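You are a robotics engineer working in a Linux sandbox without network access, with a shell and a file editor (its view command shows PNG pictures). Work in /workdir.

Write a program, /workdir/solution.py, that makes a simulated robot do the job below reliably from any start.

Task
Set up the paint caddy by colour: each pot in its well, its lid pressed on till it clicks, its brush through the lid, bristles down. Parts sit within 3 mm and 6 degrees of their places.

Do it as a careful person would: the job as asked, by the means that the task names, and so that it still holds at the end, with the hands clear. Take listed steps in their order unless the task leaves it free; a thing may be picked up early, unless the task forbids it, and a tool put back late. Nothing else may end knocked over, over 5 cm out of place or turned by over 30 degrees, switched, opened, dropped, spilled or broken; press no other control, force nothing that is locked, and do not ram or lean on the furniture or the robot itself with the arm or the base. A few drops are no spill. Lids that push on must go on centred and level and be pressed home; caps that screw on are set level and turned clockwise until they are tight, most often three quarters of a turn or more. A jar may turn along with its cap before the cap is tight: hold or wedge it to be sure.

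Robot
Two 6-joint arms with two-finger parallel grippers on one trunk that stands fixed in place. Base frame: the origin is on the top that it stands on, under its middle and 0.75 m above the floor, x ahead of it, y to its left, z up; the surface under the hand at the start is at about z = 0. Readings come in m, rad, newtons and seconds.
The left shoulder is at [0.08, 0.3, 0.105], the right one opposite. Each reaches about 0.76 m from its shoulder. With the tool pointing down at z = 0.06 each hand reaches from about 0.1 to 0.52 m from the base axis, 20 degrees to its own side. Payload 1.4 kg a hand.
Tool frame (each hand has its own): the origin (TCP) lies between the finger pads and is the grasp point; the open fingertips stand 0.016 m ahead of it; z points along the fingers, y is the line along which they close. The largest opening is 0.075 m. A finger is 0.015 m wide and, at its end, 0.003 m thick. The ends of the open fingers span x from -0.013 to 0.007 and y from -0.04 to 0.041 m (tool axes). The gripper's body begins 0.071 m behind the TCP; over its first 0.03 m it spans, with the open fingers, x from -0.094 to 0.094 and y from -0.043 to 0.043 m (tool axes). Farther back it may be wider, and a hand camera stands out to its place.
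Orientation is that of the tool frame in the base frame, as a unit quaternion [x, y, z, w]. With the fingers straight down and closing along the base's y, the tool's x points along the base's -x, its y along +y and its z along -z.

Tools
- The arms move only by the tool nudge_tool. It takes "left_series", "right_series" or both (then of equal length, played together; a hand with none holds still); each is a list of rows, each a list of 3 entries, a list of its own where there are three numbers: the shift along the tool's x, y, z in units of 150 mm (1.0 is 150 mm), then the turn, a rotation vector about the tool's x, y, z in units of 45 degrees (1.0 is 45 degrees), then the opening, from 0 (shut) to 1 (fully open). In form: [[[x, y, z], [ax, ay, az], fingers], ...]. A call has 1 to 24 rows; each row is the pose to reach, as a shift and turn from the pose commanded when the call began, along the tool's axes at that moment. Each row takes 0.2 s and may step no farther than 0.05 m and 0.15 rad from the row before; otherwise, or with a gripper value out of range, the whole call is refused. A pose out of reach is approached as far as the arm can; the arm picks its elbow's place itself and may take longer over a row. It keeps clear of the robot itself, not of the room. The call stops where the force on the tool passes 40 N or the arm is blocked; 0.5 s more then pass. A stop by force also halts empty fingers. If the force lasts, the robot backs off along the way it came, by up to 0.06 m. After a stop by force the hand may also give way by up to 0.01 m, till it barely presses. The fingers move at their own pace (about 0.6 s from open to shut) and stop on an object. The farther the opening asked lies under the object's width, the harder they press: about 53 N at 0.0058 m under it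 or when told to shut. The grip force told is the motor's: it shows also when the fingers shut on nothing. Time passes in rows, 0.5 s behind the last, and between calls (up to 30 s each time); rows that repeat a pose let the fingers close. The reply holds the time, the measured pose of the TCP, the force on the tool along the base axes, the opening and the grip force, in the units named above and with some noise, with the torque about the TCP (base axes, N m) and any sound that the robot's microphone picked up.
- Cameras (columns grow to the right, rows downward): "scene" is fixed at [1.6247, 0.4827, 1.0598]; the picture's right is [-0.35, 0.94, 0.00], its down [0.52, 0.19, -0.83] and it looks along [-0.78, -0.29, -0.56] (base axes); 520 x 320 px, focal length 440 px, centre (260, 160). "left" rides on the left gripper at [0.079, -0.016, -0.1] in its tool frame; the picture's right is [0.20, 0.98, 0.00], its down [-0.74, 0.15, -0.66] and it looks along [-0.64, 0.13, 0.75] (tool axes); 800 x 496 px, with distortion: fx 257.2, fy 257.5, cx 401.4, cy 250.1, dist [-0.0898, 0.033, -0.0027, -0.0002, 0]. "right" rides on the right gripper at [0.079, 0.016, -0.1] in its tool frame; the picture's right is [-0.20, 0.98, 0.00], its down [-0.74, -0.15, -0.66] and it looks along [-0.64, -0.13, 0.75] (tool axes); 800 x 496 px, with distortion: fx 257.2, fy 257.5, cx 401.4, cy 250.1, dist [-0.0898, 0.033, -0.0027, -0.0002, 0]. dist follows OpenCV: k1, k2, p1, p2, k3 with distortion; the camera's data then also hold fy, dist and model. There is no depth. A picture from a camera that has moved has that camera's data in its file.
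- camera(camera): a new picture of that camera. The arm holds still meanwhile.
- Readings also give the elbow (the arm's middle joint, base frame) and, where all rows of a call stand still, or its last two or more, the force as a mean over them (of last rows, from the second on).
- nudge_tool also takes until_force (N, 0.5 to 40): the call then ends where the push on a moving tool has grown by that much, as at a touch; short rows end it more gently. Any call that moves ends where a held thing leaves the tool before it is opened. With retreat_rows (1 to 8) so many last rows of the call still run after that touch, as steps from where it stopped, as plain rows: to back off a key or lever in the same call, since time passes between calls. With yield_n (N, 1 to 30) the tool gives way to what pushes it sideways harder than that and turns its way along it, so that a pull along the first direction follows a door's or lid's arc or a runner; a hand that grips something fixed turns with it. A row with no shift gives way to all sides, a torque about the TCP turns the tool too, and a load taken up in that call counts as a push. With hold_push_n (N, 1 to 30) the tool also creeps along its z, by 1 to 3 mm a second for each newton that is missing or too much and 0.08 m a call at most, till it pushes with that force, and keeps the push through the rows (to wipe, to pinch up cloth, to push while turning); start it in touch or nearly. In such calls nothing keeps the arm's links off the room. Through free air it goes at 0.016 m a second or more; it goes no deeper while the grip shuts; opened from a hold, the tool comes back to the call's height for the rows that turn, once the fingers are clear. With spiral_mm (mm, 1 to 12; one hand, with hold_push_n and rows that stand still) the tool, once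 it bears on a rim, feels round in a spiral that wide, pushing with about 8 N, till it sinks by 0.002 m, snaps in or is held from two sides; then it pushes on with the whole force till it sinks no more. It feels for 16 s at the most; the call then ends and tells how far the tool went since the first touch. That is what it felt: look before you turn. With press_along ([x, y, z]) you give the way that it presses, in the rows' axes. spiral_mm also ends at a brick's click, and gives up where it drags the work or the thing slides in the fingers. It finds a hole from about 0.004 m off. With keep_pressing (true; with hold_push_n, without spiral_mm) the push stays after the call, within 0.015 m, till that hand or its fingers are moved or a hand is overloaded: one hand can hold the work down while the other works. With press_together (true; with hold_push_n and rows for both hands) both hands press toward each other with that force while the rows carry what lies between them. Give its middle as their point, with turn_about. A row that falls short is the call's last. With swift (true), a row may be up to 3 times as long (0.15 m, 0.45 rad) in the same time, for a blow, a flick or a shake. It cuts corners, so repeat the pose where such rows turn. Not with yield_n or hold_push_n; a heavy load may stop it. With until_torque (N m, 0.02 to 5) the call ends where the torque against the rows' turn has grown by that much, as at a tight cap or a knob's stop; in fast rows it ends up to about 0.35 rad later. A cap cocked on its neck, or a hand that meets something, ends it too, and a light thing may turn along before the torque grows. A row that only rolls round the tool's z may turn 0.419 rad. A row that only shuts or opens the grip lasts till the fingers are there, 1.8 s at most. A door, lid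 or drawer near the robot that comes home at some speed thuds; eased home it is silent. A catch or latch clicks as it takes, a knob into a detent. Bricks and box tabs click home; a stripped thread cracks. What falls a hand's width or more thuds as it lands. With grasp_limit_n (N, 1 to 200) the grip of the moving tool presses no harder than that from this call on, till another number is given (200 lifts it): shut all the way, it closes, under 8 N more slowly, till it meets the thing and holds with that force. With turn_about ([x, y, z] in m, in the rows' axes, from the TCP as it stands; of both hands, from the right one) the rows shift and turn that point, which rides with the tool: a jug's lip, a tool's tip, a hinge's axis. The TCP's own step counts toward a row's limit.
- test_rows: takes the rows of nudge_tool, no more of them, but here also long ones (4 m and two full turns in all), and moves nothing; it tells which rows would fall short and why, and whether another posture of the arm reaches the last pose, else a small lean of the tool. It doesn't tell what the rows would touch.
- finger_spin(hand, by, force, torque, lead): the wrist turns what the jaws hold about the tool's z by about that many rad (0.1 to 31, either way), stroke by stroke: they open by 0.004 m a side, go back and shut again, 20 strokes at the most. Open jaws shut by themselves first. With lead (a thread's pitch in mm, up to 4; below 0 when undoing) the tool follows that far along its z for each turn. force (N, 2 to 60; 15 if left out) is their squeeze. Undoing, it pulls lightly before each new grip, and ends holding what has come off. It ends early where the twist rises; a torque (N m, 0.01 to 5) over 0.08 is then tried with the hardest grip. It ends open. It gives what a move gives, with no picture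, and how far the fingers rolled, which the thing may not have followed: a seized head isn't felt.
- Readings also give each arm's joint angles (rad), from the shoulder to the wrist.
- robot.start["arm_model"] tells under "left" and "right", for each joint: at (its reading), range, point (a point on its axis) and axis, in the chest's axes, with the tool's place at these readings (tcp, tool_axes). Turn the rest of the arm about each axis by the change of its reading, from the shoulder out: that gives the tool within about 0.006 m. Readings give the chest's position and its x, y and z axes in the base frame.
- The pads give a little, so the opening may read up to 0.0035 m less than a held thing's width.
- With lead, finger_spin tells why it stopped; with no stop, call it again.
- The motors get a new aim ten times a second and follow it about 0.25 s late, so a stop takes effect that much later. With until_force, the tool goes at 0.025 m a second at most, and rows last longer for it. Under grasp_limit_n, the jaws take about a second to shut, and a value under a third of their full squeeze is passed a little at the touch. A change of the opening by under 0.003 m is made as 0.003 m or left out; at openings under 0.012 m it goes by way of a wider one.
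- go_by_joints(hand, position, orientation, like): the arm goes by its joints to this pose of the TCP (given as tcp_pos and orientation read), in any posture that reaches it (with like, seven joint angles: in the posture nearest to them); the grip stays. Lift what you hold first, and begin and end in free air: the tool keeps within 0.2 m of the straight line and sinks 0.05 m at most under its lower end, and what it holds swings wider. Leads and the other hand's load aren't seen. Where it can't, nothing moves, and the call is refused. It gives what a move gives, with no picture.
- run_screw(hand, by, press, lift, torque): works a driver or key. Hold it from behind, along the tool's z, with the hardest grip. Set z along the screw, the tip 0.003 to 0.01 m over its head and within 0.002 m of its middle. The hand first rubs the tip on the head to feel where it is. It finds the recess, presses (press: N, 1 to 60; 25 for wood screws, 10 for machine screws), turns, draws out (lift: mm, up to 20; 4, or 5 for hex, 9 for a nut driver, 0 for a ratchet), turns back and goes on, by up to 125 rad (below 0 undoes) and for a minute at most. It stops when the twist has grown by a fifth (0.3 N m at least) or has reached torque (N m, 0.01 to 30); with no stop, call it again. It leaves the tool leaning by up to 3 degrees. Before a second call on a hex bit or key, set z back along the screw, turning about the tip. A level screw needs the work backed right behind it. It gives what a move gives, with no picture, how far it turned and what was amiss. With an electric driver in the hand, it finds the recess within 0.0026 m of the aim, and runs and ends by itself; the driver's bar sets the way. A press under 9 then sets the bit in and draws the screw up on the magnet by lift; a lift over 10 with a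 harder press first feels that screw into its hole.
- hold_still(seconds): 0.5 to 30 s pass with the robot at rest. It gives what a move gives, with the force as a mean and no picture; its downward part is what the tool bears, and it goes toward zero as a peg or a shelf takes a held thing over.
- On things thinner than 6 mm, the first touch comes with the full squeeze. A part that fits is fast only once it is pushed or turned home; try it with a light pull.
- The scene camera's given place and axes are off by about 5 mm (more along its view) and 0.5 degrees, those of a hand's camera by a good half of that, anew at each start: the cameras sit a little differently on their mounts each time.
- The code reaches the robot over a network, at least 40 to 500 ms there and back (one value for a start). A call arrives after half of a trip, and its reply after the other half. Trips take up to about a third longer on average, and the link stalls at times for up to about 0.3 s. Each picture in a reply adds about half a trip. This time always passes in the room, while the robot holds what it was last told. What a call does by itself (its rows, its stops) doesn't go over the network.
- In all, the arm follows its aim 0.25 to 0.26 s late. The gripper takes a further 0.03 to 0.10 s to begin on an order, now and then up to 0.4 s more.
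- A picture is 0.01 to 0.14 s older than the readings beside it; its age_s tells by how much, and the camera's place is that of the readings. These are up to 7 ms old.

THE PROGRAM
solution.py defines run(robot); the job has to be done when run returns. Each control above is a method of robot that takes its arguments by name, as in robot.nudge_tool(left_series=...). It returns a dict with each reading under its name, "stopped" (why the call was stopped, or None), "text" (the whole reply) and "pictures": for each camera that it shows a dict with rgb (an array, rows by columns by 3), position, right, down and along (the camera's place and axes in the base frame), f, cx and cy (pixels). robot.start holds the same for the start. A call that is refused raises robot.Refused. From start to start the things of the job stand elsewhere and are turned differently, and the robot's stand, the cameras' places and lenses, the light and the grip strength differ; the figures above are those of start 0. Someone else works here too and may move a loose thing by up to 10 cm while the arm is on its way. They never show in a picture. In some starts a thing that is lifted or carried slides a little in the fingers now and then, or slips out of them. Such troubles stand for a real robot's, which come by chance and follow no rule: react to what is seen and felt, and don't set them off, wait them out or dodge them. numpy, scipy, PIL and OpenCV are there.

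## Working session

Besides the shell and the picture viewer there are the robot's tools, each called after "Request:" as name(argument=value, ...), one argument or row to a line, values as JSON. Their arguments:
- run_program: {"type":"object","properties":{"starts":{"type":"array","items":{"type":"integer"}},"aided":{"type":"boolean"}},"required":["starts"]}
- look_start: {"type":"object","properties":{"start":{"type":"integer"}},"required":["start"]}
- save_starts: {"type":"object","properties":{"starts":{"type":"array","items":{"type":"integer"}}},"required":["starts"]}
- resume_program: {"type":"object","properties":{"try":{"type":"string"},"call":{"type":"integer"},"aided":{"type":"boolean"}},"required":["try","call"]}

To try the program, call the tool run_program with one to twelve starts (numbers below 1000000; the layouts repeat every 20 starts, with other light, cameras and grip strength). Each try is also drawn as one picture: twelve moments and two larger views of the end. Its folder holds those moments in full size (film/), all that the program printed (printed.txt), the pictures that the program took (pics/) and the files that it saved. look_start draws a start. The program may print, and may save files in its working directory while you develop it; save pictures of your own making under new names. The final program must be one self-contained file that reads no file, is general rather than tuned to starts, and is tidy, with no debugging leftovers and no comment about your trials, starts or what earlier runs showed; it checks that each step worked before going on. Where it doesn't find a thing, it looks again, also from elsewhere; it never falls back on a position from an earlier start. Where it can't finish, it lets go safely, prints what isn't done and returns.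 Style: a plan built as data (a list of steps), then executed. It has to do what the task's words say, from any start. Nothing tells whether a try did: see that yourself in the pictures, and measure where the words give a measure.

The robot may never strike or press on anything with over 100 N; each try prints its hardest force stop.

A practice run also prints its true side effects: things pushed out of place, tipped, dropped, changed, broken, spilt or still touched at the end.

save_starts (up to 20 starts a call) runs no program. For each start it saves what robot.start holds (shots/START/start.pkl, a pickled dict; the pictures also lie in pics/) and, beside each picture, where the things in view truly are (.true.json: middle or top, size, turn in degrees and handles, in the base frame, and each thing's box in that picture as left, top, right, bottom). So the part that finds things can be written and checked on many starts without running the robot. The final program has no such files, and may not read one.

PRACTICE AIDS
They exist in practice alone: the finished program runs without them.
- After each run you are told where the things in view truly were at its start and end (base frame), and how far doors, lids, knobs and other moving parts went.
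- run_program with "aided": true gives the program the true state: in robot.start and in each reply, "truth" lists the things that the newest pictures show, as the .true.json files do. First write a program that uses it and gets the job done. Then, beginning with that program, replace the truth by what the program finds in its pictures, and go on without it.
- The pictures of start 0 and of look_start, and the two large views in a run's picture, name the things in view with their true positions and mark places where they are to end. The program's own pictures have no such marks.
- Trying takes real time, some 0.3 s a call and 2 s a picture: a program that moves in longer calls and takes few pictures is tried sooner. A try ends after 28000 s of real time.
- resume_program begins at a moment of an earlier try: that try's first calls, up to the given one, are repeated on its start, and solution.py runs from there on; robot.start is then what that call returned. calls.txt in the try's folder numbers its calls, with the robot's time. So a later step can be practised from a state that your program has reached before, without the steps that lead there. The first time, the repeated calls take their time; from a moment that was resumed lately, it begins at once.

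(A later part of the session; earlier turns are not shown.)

View /workdir/v.png

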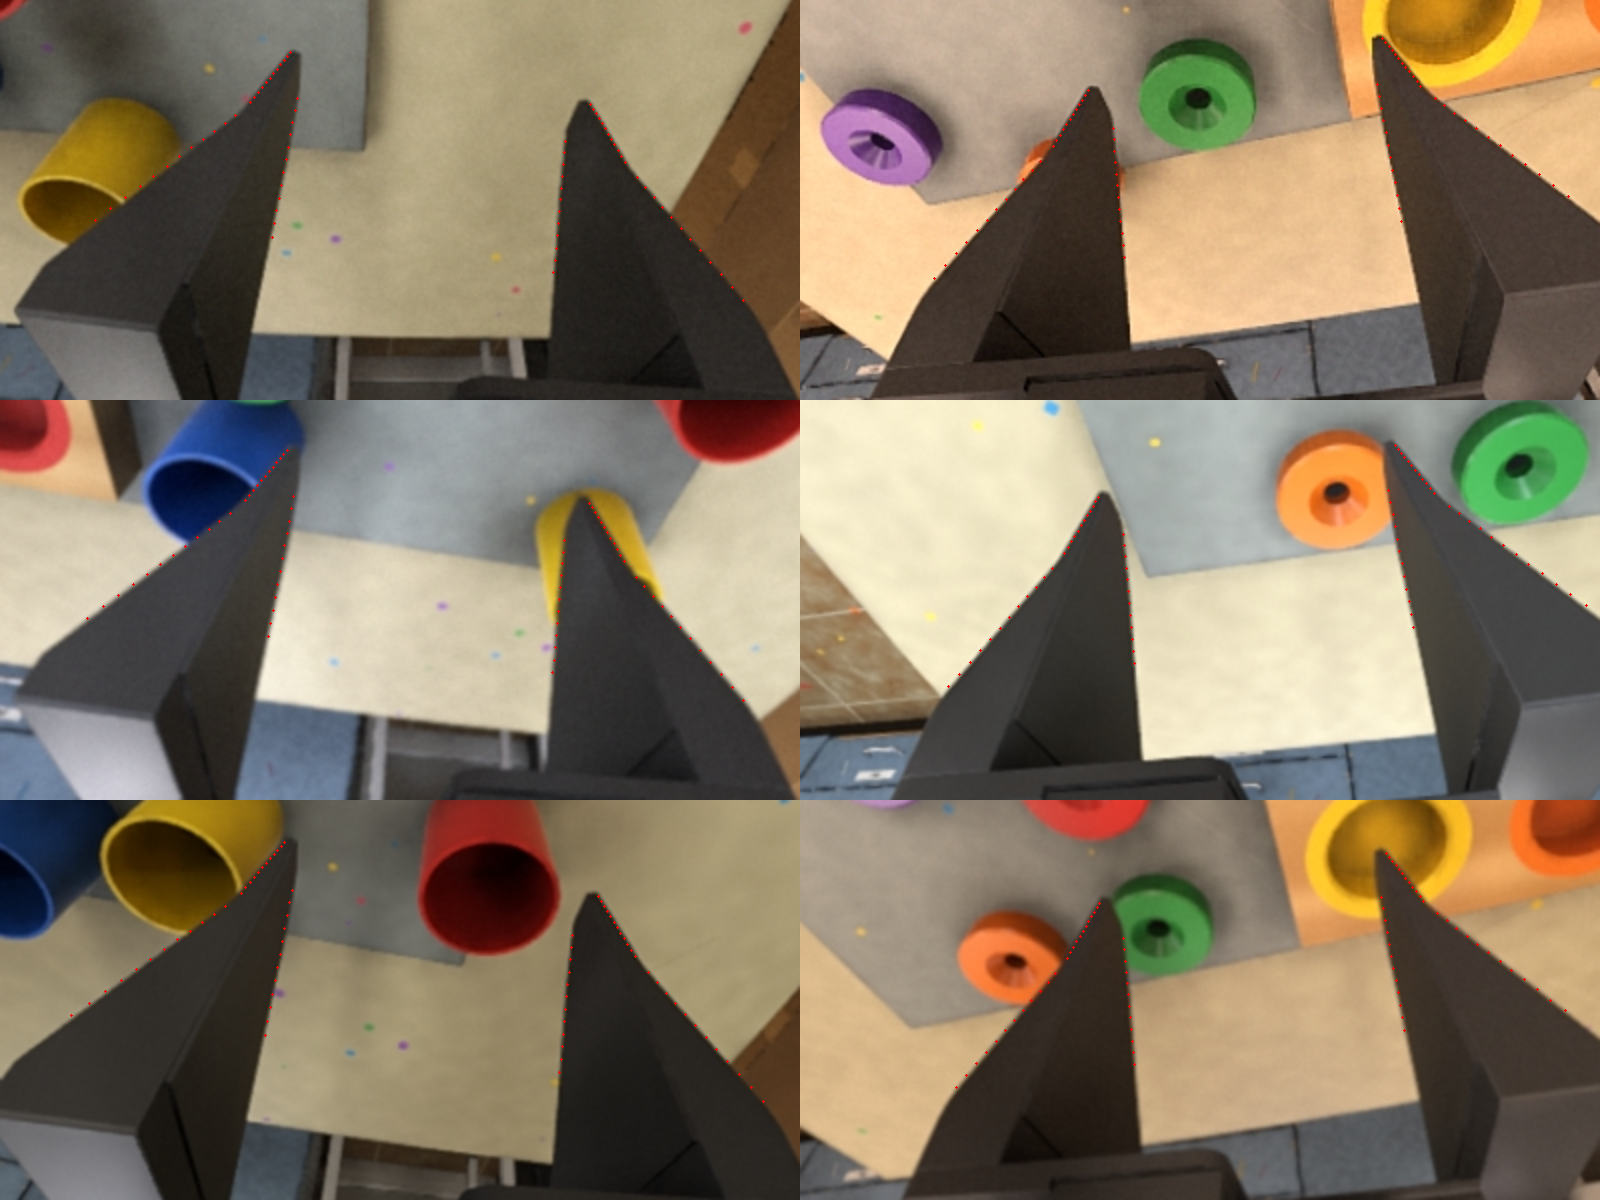

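```bash
mkdir -p /workdir/src; cd /workdir/src; cat > a_base.py <<'E'
"""Set up a paint caddy by colour: each pot in its well, its lid pressed on, its brush through the lid.

The hand cameras guide everything. The caddy's six rings serve as a target that calibrates the
arms, the parts are measured by fitting their outlines, and each part is measured again in the
fingers before it goes in. Lengths are in metres, poses are 4 x 4 matrices in the base frame.
"""
import itertools

import cv2
import numpy as np
from scipy.optimize import least_squares
from scipy.sparse.csgraph import dijkstra
from scipy.spatial.transform import Rotation

COLOURS = ("red", "orange", "yellow", "green", "blue", "purple")
PLAIN, BLIND = 6, 7  # pixel labels besides the colours

# The kit. Profiles are (radius, height) from the foot up.
MAT = 0.009
CADDY_TOP = 0.037
CADDY_HALF = (0.088, 0.133, 0.0185)
WELL_PITCH = 0.088
SLEEVE_TOP = 0.062
PROFILES = {
    "ring": [(0.0358, 0.0)],
    "pot": [(0.024, 0.0), (0.025, 0.001), (0.025, 0.056)],
    "lid": [(0.0283, 0.0), (0.0283, 0.0153), (0.0273, 0.0163)],
    "brush": [(0.0055, 0.0), (0.0055, 0.146), (0.003, 0.15)],
    "sleeve": [(0.011, 0.0), (0.011, SLEEVE_TOP - MAT)],
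}
SEAT = {"pot": 0.015, "lid": 0.062, "brush": 0.018}  # height of a part's foot when it is home
MOUTH = {"pot": CADDY_TOP, "lid": 0.071, "brush": 0.079}  # height of what it goes into
GRIP_HEIGHT = {"pot": 0.037, "lid": 0.0115, "brush": 0.122}
GRIP_OPENING = {"pot": 0.070, "lid": 0.075, "brush": 0.034}
BEST_TILT = {"pot": 15, "lid": 15, "brush": 28}
WORK_AREA = ((0.06, 0.62), (-0.66, 0.66))

# The hand, in the tool frame.
FULL_OPENING = 0.075
PINCH = np.array([0.0, 0.0, 0.010])
FINGER_EDGES = np.array([[(7, 1.6, 15.5), (7, 6.2, -10.3)], [(7, 6.2, -10.3), (7, 22.4, -47)],
                         [(-4.5, 0, 16), (-31.8, 0, -18)]]) / 1000
FINGER_HULLS = [np.array(hull) / 1000 for hull in (
    [(7, 0, 16), (7, 2, 16), (-5, 0, 17), (7, 6.5, -10), (7, 0, -10), (-27, 0, -11)],
    [(7, 0, -10), (7, 6.5, -10), (-27, 0, -11), (7, 24, -51), (7, 24, -68), (7, 0, -68), (-50, 0, -45)])]
FINGER_BALLS = np.array([
    (2, 2, 12, 4.5), (-2, 2, 5, 7), (-6, 2, -5, 10), (1, 4, -15, 6), (-16, 3, -16, 10), (-2, 7, -27, 9),
    (-24, 6, -28, 11), (-3, 11, -40, 11), (-22, 10, -40, 12), (-42, 8, -44, 11), (-4, 12, -55, 12),
    (-25, 12, -57, 13), (-48, 12, -57, 13), (-70, 12, -60, 12), (-85, 12, -63, 9)]) / 1000
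BODY_BALLS = np.array([(x, y, -85, 20) for x in (-75, -45, -12) for y in (-30, 0, 30)]
                      + [(-45, 0, z, 34) for z in (-115, -150, -185)]) / 1000

UP = np.array([0.0, 0.0, 1.0])


class Trouble(Exception):
    """A step did not go as meant."""


# ---------------------------------------------------------------- geometry

def unit(v):
    return v / np.maximum(np.linalg.norm(v, axis=-1, keepdims=True), 1e-12)


def dot(a, b):
    return (a * b).sum(-1)


def turn(vector):
    vector = np.asarray(vector, float)
    return Rotation.from_rotvec(vector.reshape(-1, 3)).as_matrix().reshape(vector.shape + (3,))


def pose(position=(0, 0, 0), rotation=np.eye(3)):
    position = np.asarray(position, float)
    result = np.zeros(np.broadcast_shapes(position.shape[:-1], rotation.shape[:-2]) + (4, 4))
    result[..., :3, :3], result[..., :3, 3], result[..., 3, 3] = rotation, position, 1
    return result


def inverse(frame):
    back = np.swapaxes(frame[..., :3, :3], -1, -2)
    return pose(-dot(back, frame[..., None, :3, 3]), back)


def carry(frame, points):
    """Points (n, 3) given in a frame, or in many frames, in the base frame."""
    return points @ np.swapaxes(frame[..., :3, :3], -1, -2) + frame[..., None, :3, 3]


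def moved(frame, step):
    """The frame turned by step[:3] about its origin and shifted by step[3:]."""
    return pose(frame[..., :3, 3] + step[..., 3:], turn(step[..., :3]) @ frame[..., :3, :3])


def step_to(goal, frame):
    """The step for which moved(frame, step) is the goal."""
    spin = goal[..., :3, :3] @ np.swapaxes(frame[..., :3, :3], -1, -2)
    vector = Rotation.from_matrix(spin.reshape(-1, 3, 3)).as_rotvec().reshape(spin.shape[:-1])
    return np.concatenate([vector, goal[..., :3, 3] - frame[..., :3, 3]], -1)


def raised(frame, height):
    return pose(np.multiply.outer(height, UP)) @ frame


def standing(foot, axis=UP):
    """The pose of a round thing from its foot and axis."""
    axis = np.asarray(axis, float)
    about = unit(np.cross(UP, axis) + [1e-9, 0, 0])
    return pose(foot, turn(about * np.arccos(np.clip(axis[..., 2:], -1, 1))))


def pointing(yaw, tilt):
    """The tool pointing down, its fingers tilted away from its camera toward the heading yaw."""
    return turn(np.multiply.outer(yaw, UP)) @ turn(np.multiply.outer(tilt, [0, -1, 0])) @ np.diag([-1.0, 1, -1])


def lean(frame):
    return np.degrees(np.arccos(np.clip(frame[2, 2], -1, 1)))


def size(kind):
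    """Radius and height."""
    return np.max(PROFILES[kind], axis=0)


class Thing:
    """A round thing; its frame lies in the middle of its foot, with z along its axis."""

    def __init__(self, kind, colour=None, frame=None):
        self.kind, self.colour, self.frame = kind, colour, frame
        self.radius, self.height = size(kind)
        self.home = False

    def __str__(self):
        return f"{self.colour} {self.kind}"

    @property
    def middle(self):
        return self.frame[:3, 3] + self.frame[:3, 2] * self.height / 2

    def solid(self):
        return pose(self.middle, self.frame[:3, :3]), (self.radius, self.radius, self.height / 2), True

    def balls(self):
        """Balls (x, y, z, radius) that fill its outside, in its own frame."""
        small = min(self.radius, 0.006)
        angles = np.linspace(0, 2 * np.pi, 12 if self.radius > small else 1, endpoint=False)
        heights = np.linspace(small, self.height - small, int(self.height / 0.014) + 1)
        ring = self.radius - small
        return np.array([(ring * np.cos(a), ring * np.sin(a), z, small) for a in angles for z in heights])


class Solids:
    """Cylinders and boxes, each given as (frame, half sizes, whether it is round)."""

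    def __init__(self, solids):
        self.into = inverse(np.array([s[0] for s in solids]))
        self.half = np.array([s[1] for s in solids], float)[:, None]
        self.round = np.array([s[2] for s in solids])[:, None]

    def distance(self, points):
        local = carry(self.into, points.reshape(-1, 3))
        over = np.abs(local) - self.half
        x = np.where(self.round, np.hypot(local[..., 0], local[..., 1]) - self.half[..., 0], over[..., 0])
        y, z = np.where(self.round, -1.0, over[..., 1]), over[..., 2]
        outside = np.sqrt(np.maximum(x, 0) ** 2 + np.maximum(y, 0) ** 2 + np.maximum(z, 0) ** 2)
        inside = np.minimum(np.maximum(np.maximum(x, y), z), 0)
        return (outside + inside).min(0).reshape(points.shape[:-1])

    def hide(self, eye, points):
        """Which of the points lie behind a solid as seen from the eye."""
        start = carry(self.into, eye[None])
        ray = carry(self.into, points) - start + 1e-12
        half = self.half + [0.002, 0.002, 0.0]
        ends = np.stack([(-half - start) / ray, (half - start) / ray])
        enter, leave = ends.min(0).max(-1), ends.max(0).min(-1)
        a, b = dot(ray[..., :2], ray[..., :2]), dot(ray[..., :2], start[..., :2])
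        square = b * b - a * (dot(start[..., :2], start[..., :2]) - half[..., 0] ** 2)
        root = np.sqrt(np.maximum(square, 0))
        enter = np.where(self.round, np.maximum(enter, (-b - root) / a), enter)
        leave = np.where(self.round, np.minimum(leave, (-b + root) / a), leave)
        return ((enter < leave) & (leave > 0) & (enter < 0.985)).any(0)


def outline(kind, frames, eye, count):
    """The outline of a round thing at each of the frames as seen from the eye.

    Gives points, their outward directions across the view, and which of them are on the outline.
    """
    profile = np.array(PROFILES[kind])
    along = np.diff(profile, axis=0)
    faces = np.vstack([(0, -1), unit(np.c_[along[:, 1], -along[:, 0]]), (0, 1)])
    seen_from = carry(inverse(frames), eye[None])
    angles = np.linspace(0, 2 * np.pi, count, endpoint=False)
    radial = np.c_[np.cos(angles), np.sin(angles), np.zeros(count)]
    points, normals, valid = [], [], []
    for i, (radius, height) in enumerate(profile):
        circle = radial * radius + UP * height
        sight = seen_from - circle
        below, above = (dot(sight, radial * face[0] + UP * face[1]) > 0 for face in faces[i:i + 2])
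        normal = unit(np.cross(np.cross(UP, radial), sight))
        inner = profile[:, 1].mean() * UP - circle
        points.append(np.broadcast_to(circle, sight.shape))
        normals.append(-normal * np.sign(dot(normal, inner))[..., None])
        valid.append(below != above)
    for start, run, face in zip(profile, along, faces[1:]):
        share = (np.arange(int(run[1] * count * 4)) + 0.5) / max(int(run[1] * count * 4), 1)
        cosine = (start[0] - face[1] * (seen_from[..., 2] - start[1]) / face[0]) / np.hypot(
            seen_from[..., 0], seen_from[..., 1])
        for side in (-1, 1):
            angle = np.arctan2(seen_from[..., 1], seen_from[..., 0]) + side * np.arccos(np.clip(cosine, -1, 1))
            out = np.stack([np.cos(angle), np.sin(angle), 0 * angle], -1)
            line = out * (start[0] + share * run[0])[:, None] + UP * (start[1] + share * run[1])[:, None]
            points.append(line)
            normals.append(np.broadcast_to(out * face[0] + UP * face[1], line.shape))
            valid.append(np.broadcast_to(np.abs(cosine) < 1, line.shape[:-1]))
    points, normals, valid = (np.concatenate(part, 1) for part in (points, normals, valid))
    return carry(frames, points), normals @ np.swapaxes(frames[:, :3, :3], 1, 2), valid

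E
cat > b_vision.py <<'E'

# ---------------------------------------------------------------- seeing

def colour_labels(image):
    hue, strength, light = cv2.split(cv2.cvtColor(cv2.GaussianBlur(image, (0, 0), 0.7) / 255, cv2.COLOR_RGB2HSV))
    hue = np.where(hue > 330, hue - 360, hue)
    orange = ((hue < 26) & (strength > 0.33)) | ((hue < 33) & (strength > 0.68) & (light > 0.85))
    tests = [(hue < 9) & (strength > 0.3), (hue > 10) & orange,
             (hue > 38) & (hue < 66) & (strength > np.where(light > 0.93, 0.4, 0.55)),
             (hue > 95) & (hue < 165) & (strength > 0.2), (hue > 200) & (hue < 240) & (strength > 0.25),
             (hue > 248) & (hue < 305) & (strength > 0.18)]
    return np.select([test & (light > 0.04) for test in tests], range(6), PLAIN).astype(np.uint8)


class Fit:
    """The motion that brings a model onto the picture, and how well it then matches."""

    def __init__(self, motion, information, matched, visible, total):
        self.motion, self.information, self.matched = motion, information, matched
        self.support = matched / max(visible, 1)
        self.coverage = visible / max(total, 1)

    def good(self, support=0.7, coverage=0.35):
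        return self.support >= support and self.coverage >= coverage and self.matched >= 20


class View:
    """A picture from a hand camera; eye is the camera's pose."""

    def __init__(self, picture, eye):
        rgb = picture["rgb"].astype(np.float32)
        rows, columns = rgb.shape[:2]
        gripper = rgb[int(0.81 * rows):int(0.95 * rows), int(0.4 * columns):int(0.6 * columns)]
        grey = gripper.mean((0, 1)) * (0.96, 1, 0.975)
        self.image = rgb * (grey[1] / grey).astype(np.float32)
        self.labels = colour_labels(self.image)
        self.labels[:2] = self.labels[-2:] = self.labels[:, :2] = self.labels[:, -2:] = BLIND
        self.focal = np.array([picture["f"], picture.get("fy", picture["f"])])
        self.centre = np.array([picture["cx"], picture["cy"]])
        self.distortion = picture.get("dist", np.zeros(5))
        self.eye = eye

    def pixels(self, points, eye=None):
        eye = self.eye if eye is None else eye
        local = (points - eye[:3, 3]) @ eye[:3, :3]
        flat = np.clip(local[..., :2] / np.maximum(local[..., 2:], 1e-6), -4, 4)
        flat[local[..., 2] < 0.01] = 4
        x, y = flat[..., 0], flat[..., 1]
        k1, k2, p1, p2, k3 = self.distortion
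        r = x * x + y * y
        skew = np.stack([2 * p1 * x * y + p2 * (r + 2 * x * x), p1 * (r + 2 * y * y) + 2 * p2 * x * y], -1)
        return (flat * (1 + r * (k1 + r * (k2 + r * k3)))[..., None] + skew) * self.focal + self.centre

    def label_at(self, pixels):
        at = np.clip(np.rint(pixels), 0, np.array(self.labels.shape[::-1]) - 1).astype(int)
        return self.labels[at[..., 1], at[..., 0]]

    def cover_fingers(self, mount, opening):
        for hull, side in itertools.product(FINGER_HULLS, (-1, 1)):
            corners = self.pixels((hull + [0, opening / 2, 0]) * [1, side, 1], mount)
            shape = cv2.convexHull(np.rint(corners).astype(np.int32))
            cv2.fillConvexPoly(self.labels, shape, BLIND)
            cv2.polylines(self.labels, [shape], True, BLIND, 3)
        self.labels[int(0.75 * len(self.labels)):] = BLIND

    def edges(self, pixels, normals, colours, window):
        """How far along each normal the colour ends, whether it does, and whether that can be told."""
        offsets = np.arange(-window - 2, window + 2.01, 0.5)
        line = (pixels[:, None] + offsets[:, None] * normals[:, None]).astype(np.float32)
        values = cv2.remap(self.image, line[..., 0], line[..., 1], cv2.INTER_LINEAR)
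        labels = self.label_at(line)
        own = labels == colours[:, None]
        slope = np.linalg.norm(values[:, 6:-2] - values[:, 2:-6], axis=2)
        score = slope * (own[:, :-8] & ~own[:, 8:] & (labels[:, 8:] != BLIND))
        rows, best = np.arange(len(pixels)), np.clip(score.argmax(1), 2, slope.shape[1] - 3)
        best += np.stack([slope[rows, best + k] for k in (-1, 0, 1)]).argmax(0) - 1
        before, peak, after = (slope[rows, best + k] for k in (-1, 0, 1))
        fine = np.clip((after - before) / (2 * np.maximum(2 * peak - before - after, 1e-6)), -1, 1)
        inside, outside = labels[:, len(offsets) // 2 - 5], labels[:, len(offsets) // 2 + 5]
        telling = ((inside == colours) | (inside == PLAIN)) & (outside != colours) & (outside != BLIND)
        return offsets[4:-4][best] + 0.5 * fine, score.max(1) > 3, telling

    def align(self, things, pivot, spread, solids, windows=(10, 5, 3, 3), above=-1.0):
        """Fit the outlines of rigidly joined things, which may turn about the pivot and shift by about spread."""
        step, prior = np.zeros(6), np.diag(1 / np.square(spread))
        about, eye = pose(pivot), self.eye[:3, 3]
        for window in windows:
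            motion = moved(about, step) @ inverse(about)
            parts = [outline(t.kind, (motion @ t.frame)[None], eye, 64) for t in things]
            points, outward = (np.concatenate([part[k][part[2]] for part in parts]) for k in (0, 1))
            colours = np.concatenate([np.full(p[2].sum(), COLOURS.index(t.colour)) for p, t in zip(parts, things)])
            points = carry(inverse(motion), points)
            total = (points[:, 2] > above).sum()
            keep = ~solids.hide(eye, points) & (points[:, 2] > above)
            points, outward, colours = points[keep], outward[keep], colours[keep]
            if len(points) < 8:
                return Fit(np.eye(4), np.zeros((6, 6)), 0, 0, 1)
            now = carry(motion, points)
            start, tangent = self.pixels(now), unit(np.cross(outward, now - eye))
            normals = unit(self.pixels(now + 1e-4 * tangent) - start)[:, ::-1] * (1, -1)
            normals *= np.sign(dot(normals, self.pixels(now + 1e-4 * outward) - start))[:, None]
            offsets, found, telling = self.edges(start, normals, colours, window)
            for _ in range(4):
                now = carry(moved(about, step) @ inverse(about), points)
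                here = self.pixels(now)
                miss = offsets - dot(here - start, normals)
                slope = np.stack([dot(self.pixels(now + e) - here, normals) for e in 1e-5 * np.eye(3)], 1) / 1e-5
                jacobian = np.hstack([np.cross(now - pivot - step[3:], slope), slope])
                weight = found / (1 + (miss / (0.2 * window)) ** 2)
                information = jacobian.T @ (jacobian * weight[:, None])
                step += np.linalg.solve(information + prior, jacobian.T @ (weight * miss) - prior @ step)
        matched = found & (np.abs(miss) < 1.2)
        self.drawn = getattr(self, "drawn", []) + [(here, matched, telling | matched)]  # dbg
        return Fit(moved(about, step) @ inverse(about), information, matched.sum(), (telling | matched).sum(), total)

    def votes(self, kind, colour, frames, above=-1.0):
        """For each frame, from -1 to 1, how well the colour's pixels agree with the thing being there."""
        points, outward, valid = outline(kind, frames, self.eye[:3, 3], 16)
        valid = valid & (points[..., 2] > above)
        inside, outside = (self.label_at(self.pixels(points + d * outward)) for d in (-0.003, 0.003))
        own = COLOURS.index(colour)
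        agree = (inside == own) & (outside != own) & (outside != BLIND)
        return ((agree & valid).sum(1) - ((inside == PLAIN) & valid).sum(1)) / np.maximum(valid.sum(1), 1)

    def ring_grids(self):
        """Sets of six discs, one of each colour, that lie as the wells do; the likeliest first."""
        cell = 0.004
        grid = np.stack(np.meshgrid(*(np.arange(*span, cell) for span in WORK_AREA), [CADDY_TOP], indexing="ij"), -1)
        labels = self.label_at(self.pixels(grid[:, :, 0]))
        radius = np.hypot(*np.mgrid[-14:15, -14:15]) * cell
        disc, rim = radius < 0.032, (radius > 0.042) & (radius < 0.054)
        kernel = (disc / disc.sum() - rim / rim.sum()).astype(np.float32)
        discs = []
        for own in range(6):
            match = cv2.filter2D((labels == own).astype(np.float32), -1, kernel, borderType=cv2.BORDER_CONSTANT)
            for _ in range(3):
                _, best, _, (column, row) = cv2.minMaxLoc(match)
                if best > 0.5:
                    discs.append((own, grid[row, column, 0]))
                cv2.circle(match, (column, row), 12, 0, -1)
        grids = []
        for (_, a), (_, b), (_, c) in itertools.permutations(discs, 3):
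            along, across = b - a, c - a
            lengths = np.linalg.norm([along, across], axis=1)
            if np.abs(lengths - WELL_PITCH).max() > 0.028 or np.cross(across, along)[2] < 0.85 * lengths.prod():
                continue
            wanted = np.array([a + i * across + j * along for i in range(2) for j in range(3)])
            misses = np.linalg.norm(wanted[:, None] - np.array([d[1] for d in discs]), axis=2)
            chosen = [discs[k] for k in misses.argmin(1)]
            if misses.min(1).max() < 0.028 and len({d[0] for d in chosen}) == 6:
                grids.append((misses.min(1).sum(), chosen))
        return [chosen for _, chosen in sorted(grids, key=lambda g: g[0])]


def finger_mount(views, mount, opening):
    """The camera's pose on the hand, shifted till the fingers' edges lie where the pictures show them."""
    share = np.linspace(0.08, 0.92, 12)[:, None]
    points = np.concatenate([(a + share * (b - a) + [0, opening / 2, 0]) * [1, side, 1]
                             for side in (-1, 1) for a, b in FINGER_EDGES])
    runs = np.diff(views[0].pixels(points, mount).reshape(6, 12, 2)[:, ::11], axis=1)
    normals = np.repeat(unit(runs[:, 0, ::-1] * (1, -1)), 12, axis=0)
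    images = [cv2.GaussianBlur(np.log(view.image + 20), (0, 0), 1.0) for view in views]
    best = np.zeros(3)
    for reach, fine in (((8, 8, 16), 1.0), ((1, 1, 2), 0.25)):
        steps = np.meshgrid(*(np.arange(-r, r + 0.01, fine * r / reach[0]) for r in reach))
        shifts = best + np.stack(steps, -1).reshape(-1, 3) / 1000 @ mount[:3, :3].T
        at = views[0].pixels(points - shifts[:, None], mount)
        score = 0
        for image in images:
            sides = [(at + d * normals).astype(np.float32) for d in (-1, 1)]
            one, other = (cv2.remap(image, s[..., 0], s[..., 1], cv2.INTER_LINEAR) for s in sides)
            score = score + np.sqrt(np.linalg.norm(one - other, axis=2)).mean(1)
        best = shifts[np.argmax(score)]
    return pose(best) @ mount

E
cat > c_arm.py <<'E'

# ---------------------------------------------------------------- the arms

class Arm:
    """One arm: its kinematics, what has been learnt of its errors, and its moves.

    The robot reads and is commanded in poses that are off by some degrees; true(joints) is the corrected pose.
    """

    JOINTS = [0, 1, 3, 4, 5, 6]
    # Joint offsets, sag of three joints, turn and shift of the tool, shift of the base.
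    ERROR_SPREAD = np.array([0.02] + [0.04] * 5 + [0.05] * 3 + [0.01] * 3 + [0.003] * 3 + [0.002] * 3)

    def __init__(self, robot, name):
        self.robot, self.name = robot, name
        model, chest = robot.start["arm_model"][name], np.array(robot.start["chest position"])
        self.zero, self.limits, self.points, axes = (
            np.array(model[key], float)[self.JOINTS] for key in ("at", "range", "point", "axis"))
        self.points, self.axes = self.points + chest, unit(axes)
        self.tool = pose(model["tcp"] + chest, Rotation.from_matrix(np.transpose(model["tool_axes"])).as_matrix())
        wrist = self.points[5] + self.axes[5] * dot(self.points[4] - self.points[5], self.axes[5])
        self.wrist = carry(inverse(self.tool), wrist[None])
        self.links = np.linalg.norm(np.diff(np.vstack([self.points[1:4], wrist]), axis=0), axis=1)
        self.angles_at_zero = self.angles(self.tool)
        self.signs = np.sign(np.diag(self.angles(self.chain(self.zero + 0.01 * np.eye(6))[0]) - self.angles_at_zero))
        self.side = np.sign(self.points[0, 1])
        self.errors, self.offset, self.sightings = np.zeros(len(self.ERROR_SPREAD)), np.eye(4), []
        self.held, self.in_hand, self.grip = None, None, FULL_OPENING
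        self.note(robot.start)
        self.command = self.reading
        picture = robot.start["pictures"][name]
        axes = np.transpose([picture["right"], picture["down"], picture["along"]])
        self.mount = inverse(self.reading) @ pose(picture["position"], Rotation.from_matrix(axes).as_matrix())

    def chain(self, joints):
        """The tool's pose and the joints' places."""
        frame, places = np.eye(4), []
        for k, (point, axis) in enumerate(zip(self.points, self.axes)):
            spin = turn(np.multiply.outer(joints[..., k] - self.zero[k], axis))
            frame = frame @ pose(point - spin @ point, spin)
            places.append(carry(frame, point[None])[..., 0, :])
        return frame @ self.tool, np.stack(places, -2)

    def angles(self, frames):
        """The joints' angles but for their zeros and signs; NaN out of reach."""
        wrist = carry(frames, self.wrist)[..., 0, :] - self.points[0]
        heading = np.arctan2(wrist[..., 1], wrist[..., 0])
        axes = turn(np.multiply.outer(-heading, UP)) @ frames[..., :3, :3]
        pitch = np.arctan2(axes[..., 0, 2], -axes[..., 2, 2]) - np.pi / 2
        shoulder = self.points[1] - self.points[0]
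        out = np.hypot(wrist[..., 0], wrist[..., 1]) - np.hypot(*shoulder[:2]) - self.links[2] * np.cos(pitch)
        up = wrist[..., 2] - shoulder[2] - self.links[2] * np.sin(pitch)
        upper, fore = self.links[:2]
        cosine = (out ** 2 + up ** 2 - upper ** 2 - fore ** 2) / (2 * upper * fore)
        bend = np.arccos(np.where(np.abs(cosine) < 1, cosine, np.nan))
        rise = np.arctan2(up, out) + np.arctan2(fore * np.sin(bend), upper + fore * np.cos(bend))
        hinge = np.stack([np.sin(pitch), 0 * pitch, -np.cos(pitch)], -1)
        roll = np.arctan2(dot(hinge, axes[..., 1]), dot(hinge, axes[..., 0]))
        return np.stack([heading, rise, bend, pitch - rise + bend, np.arcsin(axes[..., 1, 2]), roll], -1)

    def joints_for(self, readings):
        return self.zero + self.signs * (self.angles(readings) - self.angles_at_zero)

    def modelled(self, joints, errors):
        tool, places = self.chain(joints)
        middle = (tool[..., None, :3, 3] + places[..., 3:4, :]) / 2
        lever = np.linalg.norm(middle[..., :2] - self.points[0, :2], axis=-1) - np.linalg.norm(
            places[..., 1:4, :2] - self.points[0, :2], axis=-1)
        joints = joints + errors[:6]
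        joints[..., 1:4] += errors[6:9] * lever
        return pose(errors[15:]) @ self.chain(joints)[0] @ pose(errors[12:15], turn(errors[9:12]))

    def true(self, joints):
        return self.offset @ self.modelled(joints, self.errors)

    def solve(self, goals, margin=0.1):
        """The joints that truly bring the tool to the goals, and whether they keep clear of their limits."""
        readings, lost = goals, False
        for _ in range(4):
            joints = self.joints_for(readings)
            lost = np.isnan(joints).any(-1)
            joints = np.where(lost[..., None], self.zero, joints)
            better = readings @ inverse(self.true(joints)) @ goals
            readings = np.where(lost[..., None, None], readings, better)
        room = np.minimum(joints - self.limits[:, 0], self.limits[:, 1] - joints).min(-1)
        bend = (joints[..., 2] - self.zero[2]) * self.signs[2] + self.angles_at_zero[2]
        return joints, ~lost & (room > margin) & (bend > 0.15 + 2 * margin)

    def balls(self, joints, opening, loaded=True):
        """Centres and radii of balls that fill the hand with its load and, after them, the arm."""
        camera = self.mount[:3, 3] + (0.003, 0, -0.003)
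        boom = np.linspace((-0.01, 0, -0.11), camera, 7)
        balls = [(FINGER_BALLS + [0, opening / 2, 0, 0]) * [1, side, 1, 1] for side in (-1, 1)]
        balls += [BODY_BALLS, np.c_[boom, [0.009] * 6 + [0.018]]]
        if self.held and loaded:
            load = self.held.balls()
            balls.append(np.c_[carry(self.in_hand, load[:, :3]), load[:, 3]])
        balls = np.vstack(balls)
        places = self.chain(joints + self.errors[:6])[1]
        share = np.linspace(0, 1, 7)[:, None]
        links = [places[:, k, None] * (1 - share) + places[:, k + 1, None] * share for k in (1, 2)]
        centres = np.concatenate([carry(self.true(joints), balls[:, :3]), *links, places[:, 4:5]], 1)
        return centres, np.r_[balls[:, 3], [0.036] * 14, 0.04]

    def clearance(self, joints, opening, solids, floor, loaded=True):
        """The least distance from the solids, the floor and the arm's own root, for each row of joints."""
        centres, radii = self.balls(joints, opening, loaded)
        hand, root = centres[:, :-15], centres[:, -15:-8]
        own = np.linalg.norm(hand[:, :, None] - root[:, None], axis=-1).min(2) - 0.04
        foot = np.hypot(np.linalg.norm(hand[..., :2] - self.points[0, :2], axis=-1),
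                        np.maximum(hand[..., 2] - self.points[1, 2], 0)) - 0.055
        near = np.minimum(np.minimum(own, foot), hand[..., 2] - floor) - radii[:-15]
        return np.minimum(near.min(1), (solids.distance(centres) - radii).min(1))

    def note(self, reply):
        rotation = Rotation.from_quat(reply[f"{self.name}_orientation"]).as_matrix()
        self.reading = pose(reply[f"{self.name}_tcp_pos"], rotation)
        self.joints = self.joints_for(self.reading)
        if np.isnan(self.joints).any():
            self.joints = np.array(reply[f"{self.name}_joint angles"])[self.JOINTS]
        self.opening = reply[f"{self.name}_finger_gap"]
        self.force = np.array(reply[f"{self.name}_ft_force"])

    @property
    def here(self):
        return self.true(self.joints)

    def play(self, commands, still=1, **options):
        """Go through poses in the robot's own terms; gives the last reply."""
        commands = list(commands) + [commands[-1]] * still
        while commands:
            part, commands = np.array(commands[:24]), commands[24:]
            steps = step_to(inverse(self.command) @ part, np.eye(4))
            rows = [[(s[3:] / 0.15).tolist(), (s[:3] / (np.pi / 4)).tolist(), self.grip / FULL_OPENING] for s in steps]
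            reply = self.robot.nudge_tool(**{f"{self.name}_series": rows}, **options)
            self.note(reply)
            short = "out of reach" in reply["text"]
            self.command = self.reading if reply["stopped"] or short else part[-1]
            if short: dbg("SHORT", reply["text"])  # dbg
            if reply["stopped"] or short:
                break
        return reply

    def shift(self, step, pace=0.015, **options):
        """Move the command by a step, in a straight line."""
        count = int(np.ceil(max(np.linalg.norm(step[3:]) / pace, np.linalg.norm(step[:3]) / 0.08, 1e-9)))
        return self.play(moved(self.command, np.outer(np.arange(1, count + 1) / count, step)), **options)

    def slide(self, goal, **options):
        """Move straight to a true pose."""
        joints, reachable = self.solve(goal, margin=0.0)
        if not reachable:
            raise Trouble(f"the {self.name} arm can't reach")
        step = step_to(self.chain(joints)[0], self.reading)
        return self.shift(step, **options)

    def follow(self, route):
        """Go through the joint angles of a route, easing in and out at each of them."""
        commands = []
        for start, end in zip(route, route[1:]):
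            poses = self.chain(np.linspace(start, end, 21))[0]
            steps = step_to(poses[1:], poses[:-1])
            need = max(np.linalg.norm(steps[:, 3:], axis=1).max() / 0.026,
                       np.linalg.norm(steps[:, :3], axis=1).max() / 0.08)
            share = np.linspace(0, 1, int(20 * need) + 3)[1:]
            share = share - 0.5 * np.sin(2 * np.pi * share) / (2 * np.pi)
            commands += list(self.chain(start + np.outer(share, end - start))[0])
        reply = self.play(commands)
        if reply["stopped"]:
            raise Trouble(f"the {self.name} arm was stopped: {reply['stopped']}")

    def set_grip(self, opening, **options):
        self.grip = opening
        return self.play([self.command], still=0, **options)

E
cat > ../dev/build.py <<'E'
import sys,re
src=''.join(open('/workdir/src/'+f).read() for f in ['a_base.py','b_vision.py','c_arm.py','d_job.py'])
if 'final' in sys.argv:
    src=''.join(l for l in src.splitlines(True) if not l.rstrip().endswith('# dbg') and not l.lstrip().startswith('dbg('))
else:
    src+=open('/workdir/dev/shim.py').read()
    for a in sys.argv[1:]:
        if '=' in a: src+='\n'+a+'\n'
open('/workdir/solution.py','w').write(src)
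E
cat > ../dev/shim.py <<'E'


# ---- dev shim
import pickle as _pickle, time as _time, traceback as _tb
np.set_printoptions(precision=1, suppress=True, linewidth=200)
_LOG = []
_STATE = {'t': 0, 'n': 0, 'pics': 0}
def dbg(*a):
    print(f"[{_STATE['n']} p{_STATE['pics']} {_STATE['t']:.0f}s]", *a)
def mm(x): return np.asarray(x) * 1000
def desc(T): return f"{mm(T[:3,3])} ax{np.degrees(T[:2,2])}"
class _Logged:
    def __init__(self, robot):
        self._r = robot; self.start = robot.start; self.Refused = robot.Refused
    def __getattr__(self, name):
        def call(**kw):
            r = getattr(self._r, name)(**kw)
            _STATE['n'] += 1; _STATE['t'] = r.get('time') or _STATE['t']
            if name == 'camera': _STATE['pics'] += 1
            slim = dict(r); slim['pictures'] = {c: {k: v for k, v in p.items() if k != 'rgb'} for c, p in r.get('pictures', {}).items()}
            _LOG.append((name, kw, slim))
            extra = [l for l in r['text'].splitlines() if not any(l.startswith(p) for p in ('time', 'left_', 'right_', 'chest', 'taken', 'left joints', 'right joints'))]
            if extra or r['stopped']: dbg('REPLY', name, r['stopped'], extra)
            return r
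        return call
_run = run
def run(robot):
    t = _time.time(); c = _time.process_time()
    try:
        _run(_Logged(robot))
    except Exception:
        _tb.print_exc(); print(_tb.format_exc())
    finally:
        if not getattr(robot, 'replay', False):
            _pickle.dump((robot.start, _LOG), open('log.pkl', 'wb'))
        print('real', round(_time.time() - t), 'cpu', round(_time.process_time() - c))
E
cd ../dev; cat > t_arm.py <<'E'
import pickle,time
exec(''.join(open('/workdir/src/'+f).read() for f in ['a_base.py','b_vision.py','c_arm.py']))
class R: start=pickle.load(open('../shots/7/start.pkl','rb'))
for n in ['left','right']:
    a=Arm(R,n); rng=np.random.default_rng(0)
    q=np.c_[rng.uniform(-1,1,500),rng.uniform(0,1,500),rng.uniform(.5,2,500),rng.uniform(0,1.4,500),rng.uniform(.8,2.3,500),rng.uniform(-2,2,500)]
    T=a.chain(q)[0]; e=np.abs(a.joints_for(T)-q); print(a.signs,a.links,a.wrist,np.nanpercentile(e,95,axis=0),np.isnan(e).any(1).sum(),a.joints,R.start[n+'_joint angles'])
    a.errors=rng.normal(size=18)*a.ERROR_SPREAD; t=time.time(); j,ok=a.solve(T); print(time.time()-t,ok.mean(),np.abs(step_to(a.true(j),T))[ok].max(0))
    v=View(R.start['pictures'][n],a.here@a.mount); t=time.time(); print(finger_mount([v],a.mount,.075)[:3,3],time.time()-t)
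E
python3 t_arm.py
```

```text
[-1. -1.  1. -1.  1.  1.] [0.2640285  0.25224665 0.07408045] [[-4.40152176e-02 -3.62464462e-05 -1.66304968e-01]] [2.90398690e-05 1.63954020e-04 2.75462464e-04 1.67753896e-04
 6.40177737e-05 5.67763778e-05] 0 [0.00954155 0.43802028 1.32231074 1.38916676 1.55870296 0.01146299] [0.009, 0.438, 0.0, 1.321, 1.389, 1.559, 0.01]
0.034708261489868164 0.942 [2.49923520e-05 1.97711843e-05 2.58307381e-06 6.22705701e-06
 6.88783057e-06 7.17537451e-06]
[ 0.07473176 -0.01531616 -0.09281213] 0.6751840114593506
[ 1. -1.  1. -1. -1. -1.] [0.26404365 0.25220081 0.07396602] [[-4.40000643e-02 -1.36145594e-05 -1.66248709e-01]] [1.72627399e-05 8.69072518e-05 2.34113999e-04 1.66898901e-04
 6.28383878e-05 8.03492381e-05] 0 [0.20667969 0.44606067 1.29205485 1.42530721 1.5580694  0.20047452] [0.206, 0.447, 0.0, 1.292, 1.426, 1.557, 0.201]
0.03764486312866211 0.954 [1.44766826e-05 1.03523212e-05 3.77118993e-06 5.31944760e-06
 4.36300500e-06 4.61880350e-06]
[ 0.08290071  0.01733176 -0.10149608] 0.2077162265777588
```

```bash
cd /workdir; ls -la . src dev runs; cat dev/build.py dev/shim.py
```

```text
.:
total 11892
drwxr-xr-x  8 agent agent    4096 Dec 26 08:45 .
drwxr-xr-x 22 root  root     4096 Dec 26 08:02 ..
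drwxr-xr-x  2 agent agent    4096 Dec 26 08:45 dev
-rw-r--r--  1 agent agent 2802277 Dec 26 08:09 m_scene0.png
-rw-r--r--  1 agent agent 3313169 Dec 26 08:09 m_scene1.png
-rw-r--r--  1 agent agent     520 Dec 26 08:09 mont.py
drwxr-xr-x  2 agent agent    4096 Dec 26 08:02 pics
drwxr-xr-x  5 agent agent    4096 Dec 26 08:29 runs
drwxr-xr-x 22 agent agent    4096 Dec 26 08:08 shots
-rw-r--r--  1 agent agent    4247 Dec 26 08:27 solution.py
drwxr-xr-x  2 agent agent    4096 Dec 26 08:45 src
drwxr-xr-x  3 agent agent    4096 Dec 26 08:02 start0
-rw-r--r--  1 agent agent 1873154 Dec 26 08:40 v.png
-rw-r--r--  1 agent agent 2399596 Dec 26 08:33 v2.png
-rw-r--r--  1 agent agent 1728722 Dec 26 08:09 z7.png

dev:
total 52
drwxr-xr-x 2 agent agent 4096 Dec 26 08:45 .
drwxr-xr-x 8 agent agent 4096 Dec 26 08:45 ..
-rw-r--r-- 1 agent agent  424 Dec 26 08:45 build.py
-rw-r--r-- 1 agent agent  937 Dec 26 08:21 cal1.py
-rw-r--r-- 1 agent agent 1217 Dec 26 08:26 cal2.pkl
-rw-r--r-- 1 agent agent 3229 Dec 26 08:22 cal2.py
-rw-r--r-- 1 agent agent 1688 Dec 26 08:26 cal3.py
-rw-r--r-- 1 agent agent 3564 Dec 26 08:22 geo.py
-rw-r--r-- 1 agent agent 2100 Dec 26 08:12 kin.py
-rw-r--r-- 1 agent agent 1005 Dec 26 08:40 mount.py
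-rw-r--r-- 1 agent agent 1883 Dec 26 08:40 mount2.py
-rw-r--r-- 1 agent agent 1592 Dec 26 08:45 shim.py
-rw-r--r-- 1 agent agent  842 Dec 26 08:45 t_arm.py

runs:
total 20
drwxr-xr-x 5 agent agent 4096 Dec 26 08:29 .
drwxr-xr-x 8 agent agent 4096 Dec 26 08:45 ..
drwxr-xr-x 3 agent agent 4096 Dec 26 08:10 002_start7
drwxr-xr-x 4 agent agent 4096 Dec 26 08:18 003_start7
drwxr-xr-x 4 agent agent 4096 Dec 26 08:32 004_start7

src:
total 44
drwxr-xr-x 2 agent agent  4096 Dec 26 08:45 .
drwxr-xr-x 8 agent agent  4096 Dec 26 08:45 ..
-rw-r--r-- 1 agent agent  9764 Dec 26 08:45 a_base.py
-rw-r--r-- 1 agent agent 10527 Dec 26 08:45 b_vision.py
-rw-r--r-- 1 agent agent  9799 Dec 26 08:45 c_arm.py
import sys,re
src=''.join(open('/workdir/src/'+f).read() for f in ['a_base.py','b_vision.py','c_arm.py','d_job.py'])
if 'final' in sys.argv:
    src=''.join(l for l in src.splitlines(True) if not l.rstrip().endswith('# dbg') and not l.lstrip().startswith('dbg('))
else:
    src+=open('/workdir/dev/shim.py').read()
    for a in sys.argv[1:]:
        if '=' in a: src+='\n'+a+'\n'
open('/workdir/solution.py','w').write(src)


# ---- dev shim
import pickle as _pickle, time as _time, traceback as _tb
np.set_printoptions(precision=1, suppress=True, linewidth=200)
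_LOG = []
_STATE = {'t': 0, 'n': 0, 'pics': 0}
def dbg(*a):
    print(f"[{_STATE['n']} p{_STATE['pics']} {_STATE['t']:.0f}s]", *a)
def mm(x): return np.asarray(x) * 1000
def desc(T): return f"{mm(T[:3,3])} ax{np.degrees(T[:2,2])}"
class _Logged:
    def __init__(self, robot):
        self._r = robot; self.start = robot.start; self.Refused = robot.Refused
    def __getattr__(self, name):
        def call(**kw):
            r = getattr(self._r, name)(**kw)
            _STATE['n'] += 1; _STATE['t'] = r.get('time') or _STATE['t']
            if name == 'camera': _STATE['pics'] += 1
            slim = dict(r); slim['pictures'] = {c: {k: v for k, v in p.items() if k != 'rgb'} for c, p in r.get('pictures', {}).items()}
            _LOG.append((name, kw, slim))
            extra = [l for l in r['text'].splitlines() if not any(l.startswith(p) for p in ('time', 'left_', 'right_', 'chest', 'taken', 'left joints', 'right joints'))]
            if extra or r['stopped']: dbg('REPLY', name, r['stopped'], extra)
            return r
        return call
_run = run
def run(robot):
    t = _time.time(); c = _time.process_time()
    try:
        _run(_Logged(robot))
    except Exception:
        _tb.print_exc(); print(_tb.format_exc())
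    finally:
        if not getattr(robot, 'replay', False):
            _pickle.dump((robot.start, _LOG), open('log.pkl', 'wb'))
        print('real', round(_time.time() - t), 'cpu', round(_time.process_time() - c))
```

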